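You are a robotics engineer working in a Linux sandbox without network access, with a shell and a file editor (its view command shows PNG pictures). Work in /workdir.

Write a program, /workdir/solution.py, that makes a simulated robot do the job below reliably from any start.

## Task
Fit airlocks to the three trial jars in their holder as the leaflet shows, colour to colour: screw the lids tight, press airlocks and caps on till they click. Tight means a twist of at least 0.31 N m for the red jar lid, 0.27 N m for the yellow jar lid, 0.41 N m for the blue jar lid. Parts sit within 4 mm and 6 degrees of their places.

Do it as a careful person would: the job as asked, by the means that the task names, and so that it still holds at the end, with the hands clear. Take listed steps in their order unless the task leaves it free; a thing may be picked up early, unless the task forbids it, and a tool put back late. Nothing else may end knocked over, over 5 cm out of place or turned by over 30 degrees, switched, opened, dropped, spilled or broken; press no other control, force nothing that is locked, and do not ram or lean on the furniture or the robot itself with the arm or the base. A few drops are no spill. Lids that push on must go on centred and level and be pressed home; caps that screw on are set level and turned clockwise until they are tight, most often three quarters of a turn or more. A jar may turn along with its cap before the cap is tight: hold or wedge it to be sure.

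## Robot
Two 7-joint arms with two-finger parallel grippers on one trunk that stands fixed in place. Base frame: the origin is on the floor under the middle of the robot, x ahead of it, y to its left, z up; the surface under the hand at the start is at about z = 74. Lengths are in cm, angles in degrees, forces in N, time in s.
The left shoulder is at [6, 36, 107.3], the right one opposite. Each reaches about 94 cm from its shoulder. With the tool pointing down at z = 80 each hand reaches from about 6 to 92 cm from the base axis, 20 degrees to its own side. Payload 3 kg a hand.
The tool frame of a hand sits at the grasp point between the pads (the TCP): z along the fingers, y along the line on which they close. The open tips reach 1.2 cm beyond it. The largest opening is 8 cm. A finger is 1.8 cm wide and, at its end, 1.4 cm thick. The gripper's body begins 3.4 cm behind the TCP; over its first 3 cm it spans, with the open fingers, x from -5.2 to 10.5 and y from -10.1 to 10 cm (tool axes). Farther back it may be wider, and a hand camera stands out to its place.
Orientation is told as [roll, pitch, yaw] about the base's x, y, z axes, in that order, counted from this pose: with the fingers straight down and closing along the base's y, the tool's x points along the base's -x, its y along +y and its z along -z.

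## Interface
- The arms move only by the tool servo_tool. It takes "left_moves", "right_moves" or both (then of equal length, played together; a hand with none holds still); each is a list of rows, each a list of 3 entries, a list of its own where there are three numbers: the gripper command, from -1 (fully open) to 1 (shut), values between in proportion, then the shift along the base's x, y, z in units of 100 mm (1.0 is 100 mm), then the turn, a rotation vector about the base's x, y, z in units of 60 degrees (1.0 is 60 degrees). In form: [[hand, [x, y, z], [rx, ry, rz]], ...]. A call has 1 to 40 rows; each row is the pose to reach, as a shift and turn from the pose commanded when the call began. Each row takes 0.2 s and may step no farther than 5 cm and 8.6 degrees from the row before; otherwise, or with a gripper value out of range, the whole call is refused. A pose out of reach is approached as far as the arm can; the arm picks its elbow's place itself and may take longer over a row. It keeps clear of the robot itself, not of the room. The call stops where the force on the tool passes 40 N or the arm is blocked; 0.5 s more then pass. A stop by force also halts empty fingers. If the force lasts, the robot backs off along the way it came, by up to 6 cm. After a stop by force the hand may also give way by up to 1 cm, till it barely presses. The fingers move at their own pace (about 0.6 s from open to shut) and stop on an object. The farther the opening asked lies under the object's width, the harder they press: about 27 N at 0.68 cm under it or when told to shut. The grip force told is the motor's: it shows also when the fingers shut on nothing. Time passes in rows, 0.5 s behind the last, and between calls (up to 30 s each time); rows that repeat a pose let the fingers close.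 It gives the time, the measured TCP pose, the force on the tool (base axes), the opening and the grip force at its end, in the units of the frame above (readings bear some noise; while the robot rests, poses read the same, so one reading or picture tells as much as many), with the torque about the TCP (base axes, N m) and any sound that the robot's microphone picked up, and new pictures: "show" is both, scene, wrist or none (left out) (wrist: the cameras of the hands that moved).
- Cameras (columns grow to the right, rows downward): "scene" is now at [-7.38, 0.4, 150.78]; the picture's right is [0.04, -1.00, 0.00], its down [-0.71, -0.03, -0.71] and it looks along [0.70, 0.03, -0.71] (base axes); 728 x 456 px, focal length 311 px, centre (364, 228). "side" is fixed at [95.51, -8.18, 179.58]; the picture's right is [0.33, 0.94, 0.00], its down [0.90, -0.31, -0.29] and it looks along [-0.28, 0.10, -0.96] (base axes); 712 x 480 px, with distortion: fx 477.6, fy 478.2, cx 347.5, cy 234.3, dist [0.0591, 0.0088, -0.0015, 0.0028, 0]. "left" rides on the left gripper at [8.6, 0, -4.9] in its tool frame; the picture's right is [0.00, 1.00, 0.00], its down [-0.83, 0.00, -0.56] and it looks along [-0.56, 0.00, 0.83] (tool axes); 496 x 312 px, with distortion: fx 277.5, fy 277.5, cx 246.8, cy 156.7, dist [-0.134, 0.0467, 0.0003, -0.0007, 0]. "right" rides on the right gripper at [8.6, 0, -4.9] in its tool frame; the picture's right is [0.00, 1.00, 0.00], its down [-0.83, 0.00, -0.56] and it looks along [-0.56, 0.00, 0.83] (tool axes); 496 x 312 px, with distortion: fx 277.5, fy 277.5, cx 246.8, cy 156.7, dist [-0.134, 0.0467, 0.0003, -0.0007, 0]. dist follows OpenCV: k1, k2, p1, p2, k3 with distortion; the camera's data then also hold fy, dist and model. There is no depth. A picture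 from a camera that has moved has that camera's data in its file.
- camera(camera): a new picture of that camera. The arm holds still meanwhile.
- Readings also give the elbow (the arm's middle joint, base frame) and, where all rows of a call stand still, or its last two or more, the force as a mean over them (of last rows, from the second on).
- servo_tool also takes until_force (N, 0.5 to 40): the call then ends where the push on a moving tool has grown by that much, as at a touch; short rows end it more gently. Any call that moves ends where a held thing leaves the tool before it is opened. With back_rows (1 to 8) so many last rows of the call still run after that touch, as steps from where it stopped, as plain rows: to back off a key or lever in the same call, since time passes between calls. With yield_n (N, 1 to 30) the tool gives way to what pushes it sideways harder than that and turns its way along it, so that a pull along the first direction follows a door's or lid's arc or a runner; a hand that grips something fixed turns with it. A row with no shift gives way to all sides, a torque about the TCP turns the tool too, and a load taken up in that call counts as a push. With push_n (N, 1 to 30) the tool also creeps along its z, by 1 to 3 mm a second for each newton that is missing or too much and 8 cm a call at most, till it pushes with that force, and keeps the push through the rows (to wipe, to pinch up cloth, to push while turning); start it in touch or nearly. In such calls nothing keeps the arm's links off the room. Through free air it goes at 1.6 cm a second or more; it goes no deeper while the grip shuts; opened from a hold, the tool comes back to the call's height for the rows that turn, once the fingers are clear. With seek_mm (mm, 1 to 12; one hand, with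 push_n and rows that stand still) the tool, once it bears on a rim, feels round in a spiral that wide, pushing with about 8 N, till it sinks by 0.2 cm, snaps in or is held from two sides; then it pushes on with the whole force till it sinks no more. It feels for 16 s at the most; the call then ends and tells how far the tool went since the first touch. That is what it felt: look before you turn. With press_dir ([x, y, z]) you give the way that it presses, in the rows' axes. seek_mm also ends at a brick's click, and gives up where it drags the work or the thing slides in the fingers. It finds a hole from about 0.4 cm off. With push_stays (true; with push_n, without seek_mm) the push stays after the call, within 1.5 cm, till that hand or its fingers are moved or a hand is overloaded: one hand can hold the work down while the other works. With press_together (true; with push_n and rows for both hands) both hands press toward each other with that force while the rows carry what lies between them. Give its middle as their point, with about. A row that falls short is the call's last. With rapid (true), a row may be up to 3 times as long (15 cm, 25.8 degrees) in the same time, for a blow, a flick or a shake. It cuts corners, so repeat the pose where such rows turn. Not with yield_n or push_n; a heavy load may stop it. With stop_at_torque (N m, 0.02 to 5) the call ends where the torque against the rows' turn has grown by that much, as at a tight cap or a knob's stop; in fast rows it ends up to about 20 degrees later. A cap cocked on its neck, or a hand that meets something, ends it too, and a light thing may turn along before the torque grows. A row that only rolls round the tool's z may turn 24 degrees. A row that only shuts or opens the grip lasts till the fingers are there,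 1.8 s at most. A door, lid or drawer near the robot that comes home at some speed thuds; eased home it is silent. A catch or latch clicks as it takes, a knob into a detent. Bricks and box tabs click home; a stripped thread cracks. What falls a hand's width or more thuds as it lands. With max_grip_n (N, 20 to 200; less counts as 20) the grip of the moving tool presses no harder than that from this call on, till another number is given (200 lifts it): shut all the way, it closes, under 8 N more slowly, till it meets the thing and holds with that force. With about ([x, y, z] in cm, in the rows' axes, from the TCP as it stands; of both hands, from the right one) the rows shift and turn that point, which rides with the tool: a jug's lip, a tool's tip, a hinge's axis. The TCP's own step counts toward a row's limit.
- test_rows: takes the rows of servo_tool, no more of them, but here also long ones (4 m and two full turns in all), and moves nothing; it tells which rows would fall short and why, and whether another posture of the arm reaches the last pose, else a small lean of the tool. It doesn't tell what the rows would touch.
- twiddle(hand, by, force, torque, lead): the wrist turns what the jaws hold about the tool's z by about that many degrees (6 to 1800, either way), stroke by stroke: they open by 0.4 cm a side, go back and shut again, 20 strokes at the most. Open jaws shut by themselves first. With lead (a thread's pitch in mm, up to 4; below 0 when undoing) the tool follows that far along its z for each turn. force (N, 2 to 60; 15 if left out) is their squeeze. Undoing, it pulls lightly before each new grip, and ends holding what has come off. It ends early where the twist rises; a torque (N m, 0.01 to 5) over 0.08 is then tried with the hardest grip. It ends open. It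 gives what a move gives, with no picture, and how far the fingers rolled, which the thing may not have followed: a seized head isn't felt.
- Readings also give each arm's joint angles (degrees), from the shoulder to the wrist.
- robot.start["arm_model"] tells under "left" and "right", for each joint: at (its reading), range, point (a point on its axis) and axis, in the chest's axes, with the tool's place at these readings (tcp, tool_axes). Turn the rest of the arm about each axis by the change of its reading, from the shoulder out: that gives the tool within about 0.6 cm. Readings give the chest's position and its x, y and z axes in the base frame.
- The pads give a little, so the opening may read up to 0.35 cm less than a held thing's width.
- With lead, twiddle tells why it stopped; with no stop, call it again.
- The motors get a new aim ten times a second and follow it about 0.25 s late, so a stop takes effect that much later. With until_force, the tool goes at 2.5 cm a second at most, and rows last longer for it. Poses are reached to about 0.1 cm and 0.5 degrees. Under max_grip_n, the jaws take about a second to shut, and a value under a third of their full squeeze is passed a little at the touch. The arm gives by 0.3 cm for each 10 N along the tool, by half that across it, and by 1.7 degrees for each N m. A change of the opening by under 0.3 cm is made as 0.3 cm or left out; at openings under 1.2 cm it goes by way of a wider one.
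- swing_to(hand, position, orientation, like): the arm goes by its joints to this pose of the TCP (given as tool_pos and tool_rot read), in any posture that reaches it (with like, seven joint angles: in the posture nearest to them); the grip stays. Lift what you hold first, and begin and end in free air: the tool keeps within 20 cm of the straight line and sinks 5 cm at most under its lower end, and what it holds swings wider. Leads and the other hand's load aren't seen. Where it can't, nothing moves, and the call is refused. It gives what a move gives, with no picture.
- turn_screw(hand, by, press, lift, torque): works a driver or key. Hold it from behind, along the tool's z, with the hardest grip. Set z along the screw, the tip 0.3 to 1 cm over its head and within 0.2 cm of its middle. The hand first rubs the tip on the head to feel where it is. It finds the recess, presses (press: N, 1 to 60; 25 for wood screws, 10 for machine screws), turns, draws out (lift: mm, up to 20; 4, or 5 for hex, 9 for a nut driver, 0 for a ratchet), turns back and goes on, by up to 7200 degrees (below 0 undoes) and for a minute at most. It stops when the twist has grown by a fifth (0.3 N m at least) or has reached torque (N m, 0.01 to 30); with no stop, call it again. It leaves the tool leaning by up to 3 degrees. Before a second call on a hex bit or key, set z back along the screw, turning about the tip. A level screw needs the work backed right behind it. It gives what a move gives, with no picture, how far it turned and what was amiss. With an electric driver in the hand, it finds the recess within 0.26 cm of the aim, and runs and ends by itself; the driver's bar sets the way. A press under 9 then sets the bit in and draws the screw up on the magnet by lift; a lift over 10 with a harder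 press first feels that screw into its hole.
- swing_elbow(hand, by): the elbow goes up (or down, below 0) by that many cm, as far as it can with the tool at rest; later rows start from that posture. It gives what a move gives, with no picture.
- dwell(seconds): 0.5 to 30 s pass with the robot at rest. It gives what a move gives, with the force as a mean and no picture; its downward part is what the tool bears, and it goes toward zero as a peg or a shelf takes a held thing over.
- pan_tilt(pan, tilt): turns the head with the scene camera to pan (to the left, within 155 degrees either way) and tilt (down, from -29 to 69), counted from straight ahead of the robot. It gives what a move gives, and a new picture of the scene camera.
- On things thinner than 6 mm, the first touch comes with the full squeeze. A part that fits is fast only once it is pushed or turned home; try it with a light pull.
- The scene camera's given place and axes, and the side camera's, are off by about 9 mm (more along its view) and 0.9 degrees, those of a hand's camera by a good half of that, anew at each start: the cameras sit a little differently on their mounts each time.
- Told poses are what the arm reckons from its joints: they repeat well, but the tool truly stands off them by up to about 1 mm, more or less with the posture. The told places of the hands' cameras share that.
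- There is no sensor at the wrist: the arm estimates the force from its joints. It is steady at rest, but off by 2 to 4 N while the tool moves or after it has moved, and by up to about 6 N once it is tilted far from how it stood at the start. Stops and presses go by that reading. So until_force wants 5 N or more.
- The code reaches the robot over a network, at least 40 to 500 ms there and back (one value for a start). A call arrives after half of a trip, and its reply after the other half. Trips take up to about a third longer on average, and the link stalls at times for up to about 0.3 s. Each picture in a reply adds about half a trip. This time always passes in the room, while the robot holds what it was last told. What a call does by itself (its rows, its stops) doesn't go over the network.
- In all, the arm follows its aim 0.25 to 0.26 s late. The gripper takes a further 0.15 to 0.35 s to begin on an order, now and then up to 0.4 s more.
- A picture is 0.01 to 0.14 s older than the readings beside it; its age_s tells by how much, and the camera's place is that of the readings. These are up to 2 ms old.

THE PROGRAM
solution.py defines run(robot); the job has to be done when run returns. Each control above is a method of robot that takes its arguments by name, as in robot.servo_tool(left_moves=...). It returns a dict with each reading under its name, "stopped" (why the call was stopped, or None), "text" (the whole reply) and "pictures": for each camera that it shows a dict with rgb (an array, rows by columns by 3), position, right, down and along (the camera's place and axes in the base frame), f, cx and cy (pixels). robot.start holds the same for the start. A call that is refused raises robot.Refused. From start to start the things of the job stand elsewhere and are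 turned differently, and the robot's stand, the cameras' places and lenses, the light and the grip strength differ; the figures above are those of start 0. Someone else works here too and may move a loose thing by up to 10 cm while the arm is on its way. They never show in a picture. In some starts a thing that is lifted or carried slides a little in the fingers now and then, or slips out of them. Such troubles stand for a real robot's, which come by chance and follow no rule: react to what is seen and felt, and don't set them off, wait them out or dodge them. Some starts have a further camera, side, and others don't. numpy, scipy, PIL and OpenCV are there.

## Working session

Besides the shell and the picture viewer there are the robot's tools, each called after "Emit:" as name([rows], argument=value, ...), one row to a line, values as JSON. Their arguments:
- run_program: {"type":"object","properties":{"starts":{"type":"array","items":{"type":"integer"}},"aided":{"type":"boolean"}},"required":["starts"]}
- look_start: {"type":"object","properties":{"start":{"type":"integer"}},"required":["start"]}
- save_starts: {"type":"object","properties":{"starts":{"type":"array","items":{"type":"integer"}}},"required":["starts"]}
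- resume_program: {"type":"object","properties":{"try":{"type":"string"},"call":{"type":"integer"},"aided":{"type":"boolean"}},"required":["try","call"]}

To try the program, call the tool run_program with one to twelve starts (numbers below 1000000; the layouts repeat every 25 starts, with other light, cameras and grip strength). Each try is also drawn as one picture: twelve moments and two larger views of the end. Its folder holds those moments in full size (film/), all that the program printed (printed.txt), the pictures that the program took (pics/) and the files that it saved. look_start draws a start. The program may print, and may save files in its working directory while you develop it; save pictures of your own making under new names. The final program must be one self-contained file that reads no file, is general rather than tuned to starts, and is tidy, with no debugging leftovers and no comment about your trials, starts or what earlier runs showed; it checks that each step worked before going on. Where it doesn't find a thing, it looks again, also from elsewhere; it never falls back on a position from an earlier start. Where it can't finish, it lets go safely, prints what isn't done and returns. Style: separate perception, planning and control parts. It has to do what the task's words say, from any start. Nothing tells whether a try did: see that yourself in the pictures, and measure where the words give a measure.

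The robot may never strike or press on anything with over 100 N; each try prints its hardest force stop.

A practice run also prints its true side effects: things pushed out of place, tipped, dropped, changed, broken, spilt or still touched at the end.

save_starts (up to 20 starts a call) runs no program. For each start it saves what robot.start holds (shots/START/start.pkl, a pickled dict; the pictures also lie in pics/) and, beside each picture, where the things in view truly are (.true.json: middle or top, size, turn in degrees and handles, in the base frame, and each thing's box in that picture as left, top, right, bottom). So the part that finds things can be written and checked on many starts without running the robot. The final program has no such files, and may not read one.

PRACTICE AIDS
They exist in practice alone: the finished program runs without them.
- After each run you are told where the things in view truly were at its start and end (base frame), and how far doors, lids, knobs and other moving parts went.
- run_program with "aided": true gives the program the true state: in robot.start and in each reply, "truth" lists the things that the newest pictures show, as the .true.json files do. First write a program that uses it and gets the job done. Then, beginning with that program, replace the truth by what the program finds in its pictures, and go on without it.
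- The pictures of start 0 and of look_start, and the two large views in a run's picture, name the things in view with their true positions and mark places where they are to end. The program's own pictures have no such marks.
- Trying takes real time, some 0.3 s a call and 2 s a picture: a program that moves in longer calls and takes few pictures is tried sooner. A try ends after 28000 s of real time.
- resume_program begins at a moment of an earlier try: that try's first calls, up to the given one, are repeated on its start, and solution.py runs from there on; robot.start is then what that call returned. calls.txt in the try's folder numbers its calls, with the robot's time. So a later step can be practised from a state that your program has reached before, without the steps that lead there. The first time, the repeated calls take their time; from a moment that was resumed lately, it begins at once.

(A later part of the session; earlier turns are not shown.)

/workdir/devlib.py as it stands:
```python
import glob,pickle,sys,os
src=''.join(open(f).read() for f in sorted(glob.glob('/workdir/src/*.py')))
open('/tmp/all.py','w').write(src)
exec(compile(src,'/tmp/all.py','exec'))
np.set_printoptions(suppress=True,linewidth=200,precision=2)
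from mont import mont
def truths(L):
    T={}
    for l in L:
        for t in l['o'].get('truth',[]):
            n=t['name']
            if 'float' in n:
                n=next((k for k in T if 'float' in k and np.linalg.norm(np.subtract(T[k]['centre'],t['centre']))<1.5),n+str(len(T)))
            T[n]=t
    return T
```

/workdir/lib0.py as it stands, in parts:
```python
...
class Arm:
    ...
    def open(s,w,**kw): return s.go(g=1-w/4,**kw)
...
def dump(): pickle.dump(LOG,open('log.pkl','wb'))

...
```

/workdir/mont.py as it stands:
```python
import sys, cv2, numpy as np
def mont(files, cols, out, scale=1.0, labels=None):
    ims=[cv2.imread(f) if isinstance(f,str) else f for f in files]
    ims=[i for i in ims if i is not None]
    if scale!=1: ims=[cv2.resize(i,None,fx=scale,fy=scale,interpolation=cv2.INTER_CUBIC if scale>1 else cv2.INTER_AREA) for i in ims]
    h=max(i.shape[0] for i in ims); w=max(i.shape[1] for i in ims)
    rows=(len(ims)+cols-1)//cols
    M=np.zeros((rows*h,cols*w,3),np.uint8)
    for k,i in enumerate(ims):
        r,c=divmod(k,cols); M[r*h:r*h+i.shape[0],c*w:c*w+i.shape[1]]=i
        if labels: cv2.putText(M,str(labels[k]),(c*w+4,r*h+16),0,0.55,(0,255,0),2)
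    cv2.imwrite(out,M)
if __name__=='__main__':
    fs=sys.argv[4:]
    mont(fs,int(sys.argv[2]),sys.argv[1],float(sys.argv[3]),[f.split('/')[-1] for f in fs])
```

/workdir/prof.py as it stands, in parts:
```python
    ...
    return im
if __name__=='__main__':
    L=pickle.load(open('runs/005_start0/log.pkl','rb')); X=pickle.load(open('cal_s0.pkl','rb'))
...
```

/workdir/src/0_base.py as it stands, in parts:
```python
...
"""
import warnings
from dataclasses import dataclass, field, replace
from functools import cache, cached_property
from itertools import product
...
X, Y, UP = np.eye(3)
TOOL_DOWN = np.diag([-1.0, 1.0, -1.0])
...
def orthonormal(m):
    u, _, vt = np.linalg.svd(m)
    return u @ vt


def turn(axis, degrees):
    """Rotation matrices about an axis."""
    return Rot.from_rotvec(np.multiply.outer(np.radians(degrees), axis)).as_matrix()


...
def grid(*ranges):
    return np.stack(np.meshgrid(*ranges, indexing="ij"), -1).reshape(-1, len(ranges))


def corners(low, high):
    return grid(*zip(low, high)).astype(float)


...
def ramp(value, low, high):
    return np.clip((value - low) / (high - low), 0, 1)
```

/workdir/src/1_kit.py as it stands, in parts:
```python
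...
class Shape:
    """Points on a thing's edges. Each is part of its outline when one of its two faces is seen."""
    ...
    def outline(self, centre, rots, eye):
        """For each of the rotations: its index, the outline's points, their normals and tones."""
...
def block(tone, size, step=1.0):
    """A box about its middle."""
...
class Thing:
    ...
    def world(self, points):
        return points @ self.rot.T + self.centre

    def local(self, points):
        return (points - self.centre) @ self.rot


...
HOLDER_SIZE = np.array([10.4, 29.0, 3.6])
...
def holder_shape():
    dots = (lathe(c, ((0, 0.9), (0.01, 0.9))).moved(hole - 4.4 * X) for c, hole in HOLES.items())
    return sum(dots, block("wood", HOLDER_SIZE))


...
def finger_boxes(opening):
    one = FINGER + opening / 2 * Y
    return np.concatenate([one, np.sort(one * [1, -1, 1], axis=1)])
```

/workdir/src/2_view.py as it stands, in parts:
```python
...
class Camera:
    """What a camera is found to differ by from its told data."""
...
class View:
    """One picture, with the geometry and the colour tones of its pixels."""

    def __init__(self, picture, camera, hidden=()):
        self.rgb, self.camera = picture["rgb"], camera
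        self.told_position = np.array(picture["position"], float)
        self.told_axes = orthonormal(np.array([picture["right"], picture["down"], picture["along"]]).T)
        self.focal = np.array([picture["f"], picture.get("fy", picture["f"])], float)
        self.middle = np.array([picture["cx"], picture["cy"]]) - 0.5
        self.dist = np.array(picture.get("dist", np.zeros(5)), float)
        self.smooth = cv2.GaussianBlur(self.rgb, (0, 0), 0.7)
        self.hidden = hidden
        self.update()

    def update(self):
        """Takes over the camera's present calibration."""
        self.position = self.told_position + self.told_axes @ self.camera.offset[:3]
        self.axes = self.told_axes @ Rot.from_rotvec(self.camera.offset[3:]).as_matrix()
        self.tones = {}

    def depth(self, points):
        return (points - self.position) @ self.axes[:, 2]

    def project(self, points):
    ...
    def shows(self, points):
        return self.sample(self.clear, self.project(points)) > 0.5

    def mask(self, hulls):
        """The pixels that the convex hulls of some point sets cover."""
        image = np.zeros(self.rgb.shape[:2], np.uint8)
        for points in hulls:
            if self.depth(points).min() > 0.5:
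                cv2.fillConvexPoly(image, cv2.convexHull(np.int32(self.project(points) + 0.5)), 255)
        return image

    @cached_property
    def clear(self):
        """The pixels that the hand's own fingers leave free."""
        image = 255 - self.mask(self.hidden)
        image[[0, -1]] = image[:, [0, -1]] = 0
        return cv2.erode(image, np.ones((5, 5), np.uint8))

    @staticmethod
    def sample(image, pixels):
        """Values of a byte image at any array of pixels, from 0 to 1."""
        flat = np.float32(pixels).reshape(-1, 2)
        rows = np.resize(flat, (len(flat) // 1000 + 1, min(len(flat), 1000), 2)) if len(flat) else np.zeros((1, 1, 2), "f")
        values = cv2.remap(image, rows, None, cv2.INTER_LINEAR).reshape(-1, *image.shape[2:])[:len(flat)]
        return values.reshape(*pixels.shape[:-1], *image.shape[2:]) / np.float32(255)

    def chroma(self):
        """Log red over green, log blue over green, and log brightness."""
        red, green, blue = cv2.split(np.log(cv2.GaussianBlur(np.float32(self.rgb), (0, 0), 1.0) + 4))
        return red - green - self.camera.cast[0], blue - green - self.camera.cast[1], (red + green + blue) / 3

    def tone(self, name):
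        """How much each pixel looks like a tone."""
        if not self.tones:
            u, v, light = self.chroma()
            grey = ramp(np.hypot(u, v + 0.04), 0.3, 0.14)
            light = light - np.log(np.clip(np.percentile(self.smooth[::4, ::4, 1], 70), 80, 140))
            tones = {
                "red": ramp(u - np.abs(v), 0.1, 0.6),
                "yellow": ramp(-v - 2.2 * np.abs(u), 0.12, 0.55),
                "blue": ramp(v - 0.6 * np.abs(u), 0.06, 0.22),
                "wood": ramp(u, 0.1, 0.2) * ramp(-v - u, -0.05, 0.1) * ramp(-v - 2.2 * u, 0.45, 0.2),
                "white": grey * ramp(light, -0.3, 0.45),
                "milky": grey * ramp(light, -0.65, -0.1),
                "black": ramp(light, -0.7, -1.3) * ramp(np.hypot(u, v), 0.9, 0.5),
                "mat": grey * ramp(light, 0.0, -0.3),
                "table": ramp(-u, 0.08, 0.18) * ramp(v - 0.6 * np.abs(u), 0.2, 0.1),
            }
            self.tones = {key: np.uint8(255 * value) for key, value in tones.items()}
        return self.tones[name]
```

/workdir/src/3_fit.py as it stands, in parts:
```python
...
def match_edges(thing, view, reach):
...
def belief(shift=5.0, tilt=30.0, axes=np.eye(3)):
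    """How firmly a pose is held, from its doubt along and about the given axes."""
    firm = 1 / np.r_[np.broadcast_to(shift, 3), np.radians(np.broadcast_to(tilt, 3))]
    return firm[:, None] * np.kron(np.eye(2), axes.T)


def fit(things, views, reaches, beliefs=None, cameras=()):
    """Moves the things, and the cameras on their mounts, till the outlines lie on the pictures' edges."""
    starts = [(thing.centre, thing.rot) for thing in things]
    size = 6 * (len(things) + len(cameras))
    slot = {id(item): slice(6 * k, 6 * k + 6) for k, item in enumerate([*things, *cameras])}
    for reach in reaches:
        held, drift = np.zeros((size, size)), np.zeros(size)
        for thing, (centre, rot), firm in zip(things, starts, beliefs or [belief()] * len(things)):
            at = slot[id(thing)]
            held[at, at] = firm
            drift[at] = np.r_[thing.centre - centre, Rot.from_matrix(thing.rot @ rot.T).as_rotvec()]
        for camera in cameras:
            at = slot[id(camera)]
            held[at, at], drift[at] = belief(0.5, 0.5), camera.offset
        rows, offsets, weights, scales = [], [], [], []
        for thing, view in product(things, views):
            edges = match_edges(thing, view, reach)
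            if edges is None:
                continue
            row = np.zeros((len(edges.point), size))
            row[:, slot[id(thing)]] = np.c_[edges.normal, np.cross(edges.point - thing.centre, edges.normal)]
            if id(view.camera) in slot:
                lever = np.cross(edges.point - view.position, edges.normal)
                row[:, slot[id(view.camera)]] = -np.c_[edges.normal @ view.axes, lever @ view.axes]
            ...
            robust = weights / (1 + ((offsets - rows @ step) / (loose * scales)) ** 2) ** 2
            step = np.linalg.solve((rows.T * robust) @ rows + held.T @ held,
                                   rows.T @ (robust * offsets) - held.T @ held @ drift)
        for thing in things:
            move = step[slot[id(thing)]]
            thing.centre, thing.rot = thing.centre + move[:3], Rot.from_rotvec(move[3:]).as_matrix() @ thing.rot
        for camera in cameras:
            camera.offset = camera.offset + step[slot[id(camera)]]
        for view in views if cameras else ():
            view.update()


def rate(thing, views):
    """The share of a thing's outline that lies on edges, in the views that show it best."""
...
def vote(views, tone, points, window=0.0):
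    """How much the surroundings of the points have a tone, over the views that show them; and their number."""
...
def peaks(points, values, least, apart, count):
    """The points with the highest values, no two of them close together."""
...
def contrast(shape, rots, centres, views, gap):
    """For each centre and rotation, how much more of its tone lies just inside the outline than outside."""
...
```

View /workdir/v/a.png

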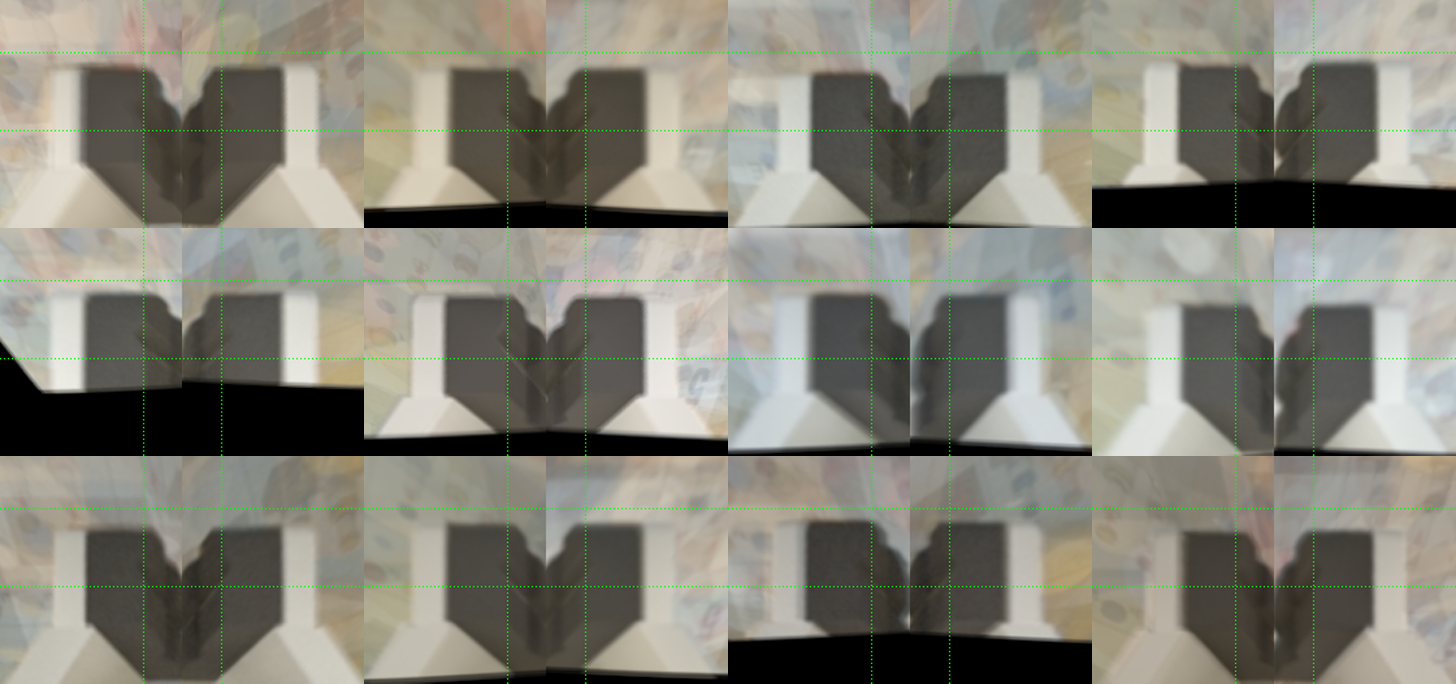

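```bash
cd /workdir; python - <<'E'
s=open('src/3_fit.py').read()
s=s.replace('''def fit(things, views, reaches, beliefs=None, cameras=()):
    """Moves the things, and the cameras on their mounts, till the outlines lie on the pictures' edges."""
''','''def fit(items, reaches, cameras=()):
    """Moves things, and cameras on their mounts, till the outlines lie on the pictures' edges.

    Each item is (thing, the views of it, the belief in its present pose).
    """
    things = [thing for thing, _, _ in items]
''')
s=s.replace("for thing, (centre, rot), firm in zip(things, starts, beliefs or [belief()] * len(things)):","for (thing, _, firm), (centre, rot) in zip(items, starts):")
s=s.replace("for thing, view in product(things, views):","for thing, view in ((thing, view) for thing, views, _ in items for view in views):")
s=s.replace('''        for view in views if cameras else ():
            view.update()
''','')
open('src/3_fit.py','w').write(s)
s=open('src/2_view.py').read()
a=s.index('    def __init__(self, picture'); b=s.index('    def depth(')
s=s[:a]+'''    def __init__(self, picture, camera, tool=None, opening=0.0):
        self.rgb, self.camera, self.tool, self.opening = picture["rgb"], camera, tool, opening
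        self.told_position = np.array(picture["position"], float)
        self.told_axes = orthonormal(np.array([picture["right"], picture["down"], picture["along"]]).T)
        self.focal = np.array([picture["f"], picture.get("fy", picture["f"])], float)
        self.middle = np.array([picture["cx"], picture["cy"]]) - 0.5
        self.dist = np.array(picture.get("dist", np.zeros(5)), float)
        self.smooth = cv2.GaussianBlur(self.rgb, (0, 0), 0.7)

    @property
    def position(self):
        return self.told_position + self.told_axes @ self.camera.offset[:3]

    @property
    def axes(self):
        return self.told_axes @ Rot.from_rotvec(self.camera.offset[3:]).as_matrix()

    def from_tool(self):
        """The same picture in the frame of the tool that carries its camera."""
        view, (position, rot) = copy(self), self.tool
        view.told_position, view.told_axes = (self.told_position - position) @ rot, rot.T @ self.told_axes
        return view

'''+s[b:]
s=s.replace("image = 255 - self.mask(self.hidden)","""boxes = finger_boxes(self.opening) if self.tool else ()
        image = 255 - self.mask(corners(*box) @ self.tool[1].T + self.tool[0] for box in boxes)""")
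a=s.index('    def tone(')
s=s[:a]+'''    @cached_property
    def tones(self):
        """How much each pixel looks like each tone."""
        u, v, light = self.chroma()
        grey = ramp(np.hypot(u, v + 0.04), 0.3, 0.14)
        light = light - np.log(np.clip(np.percentile(self.smooth[::4, ::4, 1], 70), 80, 140))
        tones = {
            "red": ramp(u - np.abs(v), 0.1, 0.6),
            "yellow": ramp(-v - 2.2 * np.abs(u), 0.12, 0.55),
            "blue": ramp(v - 0.6 * np.abs(u), 0.06, 0.22),
            "wood": ramp(u, 0.1, 0.2) * ramp(-v - u, -0.05, 0.1) * ramp(-v - 2.2 * u, 0.45, 0.2),
            "warm": ramp(u - v, 0.2, 0.32),
            "white": grey * ramp(light, -0.3, 0.45),
            "milky": grey * ramp(light, -0.65, -0.1),
            "mat": grey * ramp(light, 0.0, -0.3),
            "black": ramp(light, -0.4, -1.3) * ramp(np.hypot(u, v), 0.9, 0.5),
        }
        return {name: np.uint8(255 * value) for name, value in tones.items()}


'''
open('src/2_view.py','w').write(s)
import re
s=open('src/3_fit.py').read(); s=re.sub(r'view\.tone\((\w+)\)',r'view.tones[\1]',s); open('src/3_fit.py','w').write(s)
s=open('src/0_base.py').read(); s=s.replace("import warnings\n","import warnings\nfrom copy import copy\n"); open('src/0_base.py','w').write(s)
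s=open('src/1_kit.py').read()
s+='''def pad_shape(opening):
    """The tip and the back of each black pad, on the side that faces the camera."""
    tips = [((0.88, side * (opening / 2 + y), 0.93), Y, UP) for side in (-1, 1) for y in np.linspace(0.25, 0.7, 6)]
    backs = [((0.88, side * (opening / 2 + 0.92), z), UP, side * Y) for side in (-1, 1) for z in np.linspace(0, 0.7, 6)]
    point, tangent, outward = map(np.array, zip(*tips, *backs))
    return Shape(point, tangent, np.tile([X, 0 * X], (len(point), 1, 1)), outward, np.full(len(point), "black"))


'''
open('src/1_kit.py','w').write(s)
E
cat > src/4_see.py <<'E'
# ======================================================================== perception: finding things

LEVEL = dict(shift=(5, 5, 0.002), tilt=(0.01, 0.01, 20))


def upright_rots(low, high, step):
    return turn(UP, np.arange(low, high + 1e-6, step))


def best_pose(shape, rots, centres, views, gap):
    scores = contrast(shape, rots, centres, views, gap)
    k, m = np.unravel_index(scores.argmax(), scores.shape)
    return Thing(shape, centres[k], rots[m], scores[k, m])


def find_fixture(views, tone, size, height, area, rots, window):
    """A box that stands on the table with its middle at a height, somewhere in an area."""
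    shape, coarse = block(tone, size), block(tone, size, min(max(size) / 12, 2.0))
    points = np.c_[area, np.full(len(area), height)]
    around = grid(np.arange(-5, 5.1), np.arange(-5, 5.1), [0])
    found = []
    for seed in peaks(points, vote(views, tone, points, window)[0], 0.25, 7, 6):
        thing = best_pose(coarse, rots, seed + around, views, 1.0)
        thing.shape = shape
        fit([(thing, views, belief(**LEVEL))], (3, 2, 1, 0.5, 0.3))
        thing.rating = rate(thing, views)
        found.append(thing)
    return max(found, key=lambda thing: thing.rating, default=None)


def measure_cast(camera, views, holder):
    """Sets a camera's colour cast from the grey mat round the holder."""
    points = holder.world(grid([-8.0, 7.5], np.arange(-14, 15, 1.0), [-HOLDER_SIZE[2] / 2]))
    samples = []
    for view in views:
        columns, rows = np.int32(view.project(points[view.shows(points)])).T
        samples.append(np.stack(view.chroma()[:2], -1)[rows, columns])
        vars(view).pop("tones", None)
    camera.cast = camera.cast + np.clip(np.median(np.concatenate(samples), 0), -0.25, 0.25)


def calibrate(holder, views):
    """Finds the holder's exact pose and how the hands' cameras sit, from the holder and the fingers."""
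    cameras = list({id(view.camera): view.camera for view in views}.values())
    for camera in cameras:
        measure_cast(camera, [view for view in views if view.camera is camera], holder)
    fit([(holder, views, belief(**LEVEL))], (4, 2))
    close = [view.from_tool() for view in views]
    for view in close:
        view.clear = np.full_like(view.rgb[..., 0], 255)
    shape = holder_shape()
    holder.shape = shape[shape.point[:, 2] > HOLDER_SIZE[2] / 2 - 0.01]
    pads = Thing(pad_shape(views[0].opening), np.zeros(3), np.eye(3))
    fit([(holder, views, belief(**LEVEL))], (1.5, 1, 0.6, 0.4), cameras)
    fit([(holder, views, belief(**LEVEL)), (pads, close, belief(1e-4, 1e-3))], (0.35, 0.25, 0.2), cameras)
    for view in views:
        vars(view).pop("clear", None)
    holder.rating = rate(holder, views)
    return pads, close


E
cat > t2.py <<'E'
from devlib import *
import time
def mkview(l,cams):
    o=l['o']; s=l['cam']; R=Rot.from_euler('xyz',o[s+'_tool_rot'],degrees=True).as_matrix()@TOOL_DOWN
    v=View(l['pic'],cams[s],(np.array(o[s+'_tool_pos']),R),o[s+'_grip_width']); v.side=s; return v
def load(path):
    L=pickle.load(open(path,'rb')); cams={s:Camera() for s in('left','right','scene')}
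    return L,cams,[mkview(l,cams) for l in L if l['cam']!='scene'],truths(L)
def overlay(v,things,S=2,col=(0,255,0)):
    im=cv2.resize(v.rgb[:,:,::-1],None,fx=S,fy=S,interpolation=cv2.INTER_CUBIC)
    for t in things:
        _,P,N,_=t.shape.outline(t.centre,t.rot[None],v.position)
        for p in v.project(P[v.shows(P)]): cv2.circle(im,tuple(np.int32(((p+.5)*S-.5)*8)),6,col,-1,cv2.LINE_AA,3)
    return im
def resid(t,V,key,reach=.3):
    acc={}
    for v in V:
        e=match_edges(t,v,reach)
        if e is None: continue
        for p,n,o,w in zip(t.local(e.point),e.normal@t.rot,e.offset,e.weight):
            if w>.5: acc.setdefault(key(p,n),[]).append(o)
    return ' '.join(f'{k}:{np.median(a):.3f}~{np.std(a):.2f}({len(a)})' for k,a in sorted(acc.items()))
def cached(i):
    f=f'/tmp/cal{i}.pkl'; L,cams,V,T=load(f'runs/013_start{i}/log.pkl')
    c,(p,R)=pickle.load(open(f,'rb'))
    for s in c: cams[s].offset,cams[s].cast=c[s]
    return L,cams,V,T,Thing(holder_shape(),p,R)
if __name__=='__main__':
  for i in(0,1,2,3,5,20):
    L,cams,V,T=load(f'runs/013_start{i}/log.pkl'); t=time.time()
    sv=View(L[0]['pic'],cams['scene'])
    h=find_fixture([sv],'wood',HOLDER_SIZE,76.8,grid(np.arange(35,95,1.),np.arange(-45,45,1.)),upright_rots(-90,90,10),8)
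    print(i,h.centre-T['jar holder']['centre'],round(h.rating,2),end=' ')
    pads,close=calibrate(h,V)
    print(h.centre-T['jar holder']['centre'],round(h.rating,2),[(c.offset[:3],np.degrees(c.offset[3:])) for c in list(cams.values())[:2]].__repr__().replace('array',''),round(time.time()-t,1))
    print('    ',resid(h,V,lambda p,n:'dot' if abs(p[0])<5 and abs(p[1])<14 else 'x' if abs(p[0])>5.19 else 'y'),resid(pads,close,lambda p,n:'tip' if p[2]>.9 else 'back'))
    pickle.dump(({s:(c.offset,c.cast) for s,c in cams.items()},(h.centre,h.rot)),open(f'/tmp/cal{i}.pkl','wb'))
E
python t2.py; cat > t1.py <<'E'
from t2 import *
L,cams,V,T,h=cached(1)
def orth(v,z):
    P=h.world(grid(np.arange(48,-14,-.125),np.arange(42,-42,-.125),[z-76.8])).reshape(496,672,3); return np.uint8(255*v.sample(v.rgb,v.project(P))), v.shows(P)
a=[orth(v,75) for v in V]; im=np.nanmedian([np.where(m[...,None],i,np.nan) for i,m in a],0); im=np.uint8(np.nan_to_num(im))[:,:,::-1].copy()
for x in range(-10,48,10): cv2.putText(im,str(x),(0,(48-x)*8),0,.4,(0,255,0)); im[(48-x)*8,::4]=(0,255,0)
for y in range(-40,42,10): cv2.putText(im,str(y),((42-y)*8,490),0,.4,(0,255,0)); im[::4,(42-y)*8]=(0,255,0)
mont([im,np.vstack([V[6].rgb[:,:,::-1],V[14].rgb[:184,:,::-1]])],2,'v/a.png',1.2)
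E
python t1.py 2>&1 | grep -v Warn
```

```text
0 [-0.59 -0.56 -0.  ] 0.81 [-0.03  0.04 -0.  ] 0.95 [(([-0.07,  0.74, -0.26]), ([ 0.24, -0.22, -0.5 ])), (([0.02, 0.22, 0.58]), ([ 0.08, -0.31,  0.45]))] 2.0
     dot:0.025~0.04(465) x:-0.002~0.02(460) y:-0.020~0.04(159) back:0.006~0.04(216) tip:-0.004~0.04(214)
1 [-0.72 -0.87 -0.  ] 0.67 [0.03 0.04 0.  ] 0.96 [(([ 0.13, -0.09, -0.34]), ([ 0.04, -0.22,  0.06])), (([ 0.23, -0.2 ,  0.37]), ([ 0.05,  0.61, -0.13]))] 2.2
     dot:0.025~0.03(509) x:-0.002~0.03(474) y:-0.004~0.04(175) back:-0.001~0.02(216) tip:0.003~0.03(213)
2 [-0.2   0.44 -0.  ] 0.71 [-0.01 -0.    0.  ] 0.96 [(([0.64, 0.08, 1.56]), ([ 0.24, -0.1 , -0.18])), (([0.28, 0.17, 0.45]), ([ 0.42, -0.05,  0.15]))] 2.0
     dot:0.034~0.03(473) x:-0.002~0.03(457) y:-0.003~0.03(163) back:0.001~0.03(216) tip:-0.002~0.04(216)
3 [-0.44  0.68  0.  ] 0.8 [ 0.01 -0.04  0.  ] 0.93 [(([ 0.87, -0.05, -0.21]), ([ 0.1 , -0.17,  0.09])), (([ 0.23, -0.33, -0.74]), ([ 0.06, -0.25, -0.63]))] 1.9
     dot:0.017~0.05(509) x:-0.001~0.05(468) y:-0.008~0.04(175) back:-0.003~0.04(216) tip:0.001~0.05(213)
5 [ 1.06 -0.12 -0.  ] 0.9 [ 0.03  0.02 -0.  ] 0.96 [(([-0.33,  0.4 , -0.23]), ([-0.05,  0.5 , -0.49])), (([0.05, 0.38, 0.5 ]), ([ 0.27, -0.38, -0.31]))] 1.9
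     dot:0.021~0.04(476) x:-0.005~0.03(468) y:-0.008~0.04(168) back:0.002~0.03(216) tip:-0.000~0.03(210)
20 [-1.45  1.05 -0.  ] 0.89 [-0.03  0.07  0.  ] 0.9 [(([ 0.06, -0.3 ,  0.19]), ([ 0.48, -0.38,  0.12])), (([ 0.02, -0.17, -1.13]), ([ 0.11, -0.08,  0.1 ]))] 2.0
     dot:0.028~0.07(526) x:-0.005~0.06(474) y:-0.010~0.07(179) back:-0.001~0.05(216) tip:-0.001~0.03(212)
```

View /workdir/v/a.png

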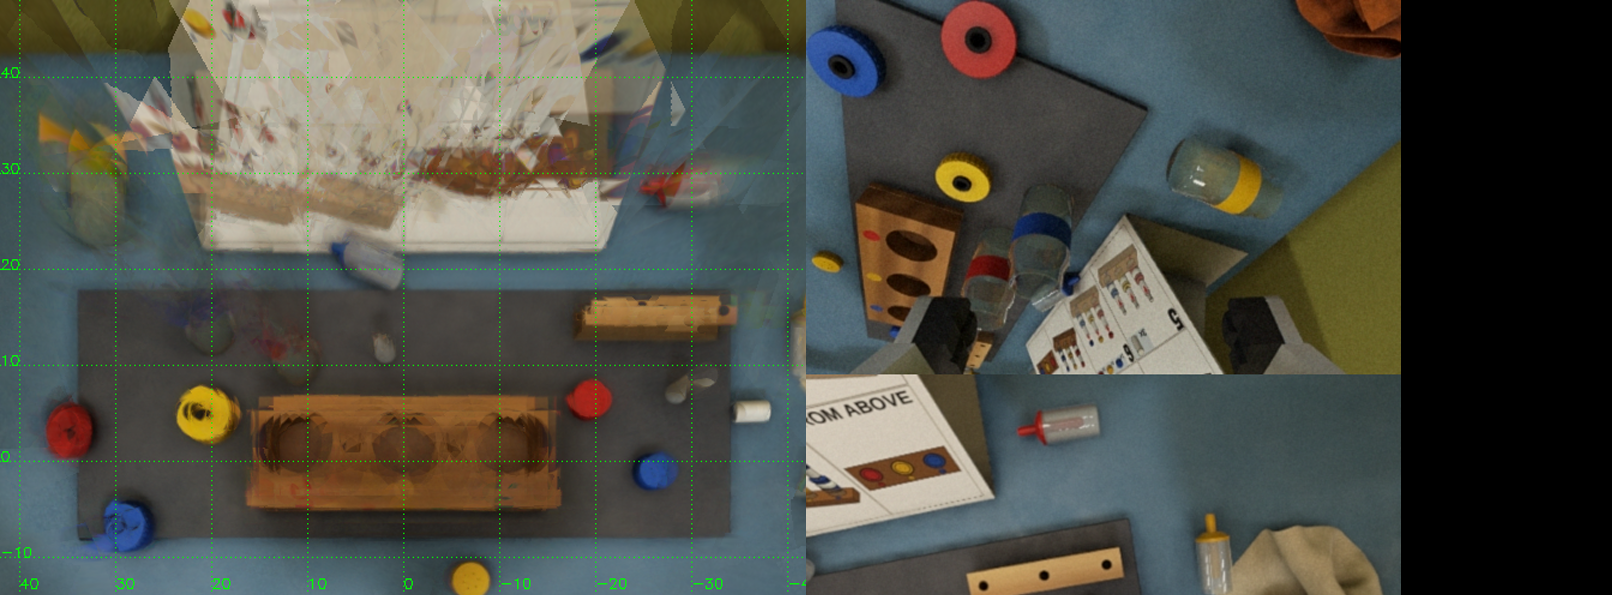

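```bash
cd /workdir && ls -la . src runs | head -120
```

```text
run017: seek_mm did NOT find grommet from 0.36/0.5/0.75 offset (16 s each) -> use vision + own tapping. Disturbance: yellow cap was moved 7.5cm while hand approached it.
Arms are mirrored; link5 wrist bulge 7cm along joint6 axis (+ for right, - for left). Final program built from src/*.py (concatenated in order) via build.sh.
.:
total 104
drwxr-xr-x  8 agent agent  4096 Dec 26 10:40 .
drwxr-xr-x 22 root  root   4096 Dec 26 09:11 ..
-rw-r--r--  1 agent agent  1854 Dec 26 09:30 cal0.py
-rw-r--r--  1 agent agent   293 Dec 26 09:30 cal_s0.pkl
-rw-r--r--  1 agent agent  1452 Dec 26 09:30 cam0.py
-rw-r--r--  1 agent agent   559 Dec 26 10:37 devlib.py
-rw-r--r--  1 agent agent  4173 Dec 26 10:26 ex1.py
-rw-r--r--  1 agent agent  3714 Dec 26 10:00 kin.py
-rw-r--r--  1 agent agent   284 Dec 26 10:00 kt.py
-rw-r--r--  1 agent agent  2881 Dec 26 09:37 lib0.py
-rw-r--r--  1 agent agent   812 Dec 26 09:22 mont.py
drwxr-xr-x  2 agent agent  4096 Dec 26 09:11 pics
-rw-r--r--  1 agent agent  1414 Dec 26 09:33 prof.py
drwxr-xr-x 25 agent agent  4096 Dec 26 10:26 runs
drwxr-xr-x 27 agent agent  4096 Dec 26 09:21 shots
-rw-r--r--  1 agent agent 10768 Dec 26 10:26 solution.py
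drwxr-xr-x  2 agent agent  4096 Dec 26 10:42 src
drwxr-xr-x  3 agent agent  4096 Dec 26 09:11 start0
-rw-r--r--  1 agent agent   652 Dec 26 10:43 t1.py
-rw-r--r--  1 agent agent  2211 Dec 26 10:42 t2.py
-rw-r--r--  1 agent agent   300 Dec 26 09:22 tr.py
drwxr-xr-x  2 agent agent  4096 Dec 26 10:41 v

runs:
total 100
drwxr-xr-x 25 agent agent 4096 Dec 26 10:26 .
drwxr-xr-x  8 agent agent 4096 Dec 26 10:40 ..
drwxr-xr-x  4 agent agent 4096 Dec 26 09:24 003_start0
drwxr-xr-x  4 agent agent 4096 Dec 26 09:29 004_start0
drwxr-xr-x  4 agent agent 4096 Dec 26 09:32 005_start0
drwxr-xr-x  4 agent agent 4096 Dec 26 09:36 006_start0
drwxr-xr-x  3 agent agent 4096 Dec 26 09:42 007_start0
drwxr-xr-x  3 agent agent 4096 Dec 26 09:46 008_start0
drwxr-xr-x  3 agent agent 4096 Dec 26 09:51 009_start0
drwxr-xr-x  3 agent agent 4096 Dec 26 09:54 010_start0
drwxr-xr-x  3 agent agent 4096 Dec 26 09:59 011_start0
drwxr-xr-x  4 agent agent 4096 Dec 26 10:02 012_start0
drwxr-xr-x  4 agent agent 4096 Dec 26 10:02 012_start1
drwxr-xr-x  4 agent agent 4096 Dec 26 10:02 012_start2
drwxr-xr-x  4 agent agent 4096 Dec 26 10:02 012_start3
drwxr-xr-x  4 agent agent 4096 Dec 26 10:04 013_start0
drwxr-xr-x  4 agent agent 4096 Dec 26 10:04 013_start1
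drwxr-xr-x  4 agent agent 4096 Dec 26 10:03 013_start2
drwxr-xr-x  4 agent agent 4096 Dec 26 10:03 013_start20
drwxr-xr-x  4 agent agent 4096 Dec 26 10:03 013_start3
drwxr-xr-x  4 agent agent 4096 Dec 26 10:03 013_start5
drwxr-xr-x  4 agent agent 4096 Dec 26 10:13 014_start0
drwxr-xr-x  3 agent agent 4096 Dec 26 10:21 015_start0
drwxr-xr-x  4 agent agent 4096 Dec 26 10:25 016_start0
drwxr-xr-x  4 agent agent 4096 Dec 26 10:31 017_start0

src:
total 40
drwxr-xr-x 2 agent agent 4096 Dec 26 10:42 .
drwxr-xr-x 8 agent agent 4096 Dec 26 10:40 ..
-rw-r--r-- 1 agent agent 2398 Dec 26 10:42 0_base.py
-rw-r--r-- 1 agent agent 7949 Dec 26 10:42 1_kit.py
-rw-r--r-- 1 agent agent 5225 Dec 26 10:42 2_view.py
-rw-r--r-- 1 agent agent 7270 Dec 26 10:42 3_fit.py
-rw-r--r-- 1 agent agent 2746 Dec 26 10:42 4_see.py
```

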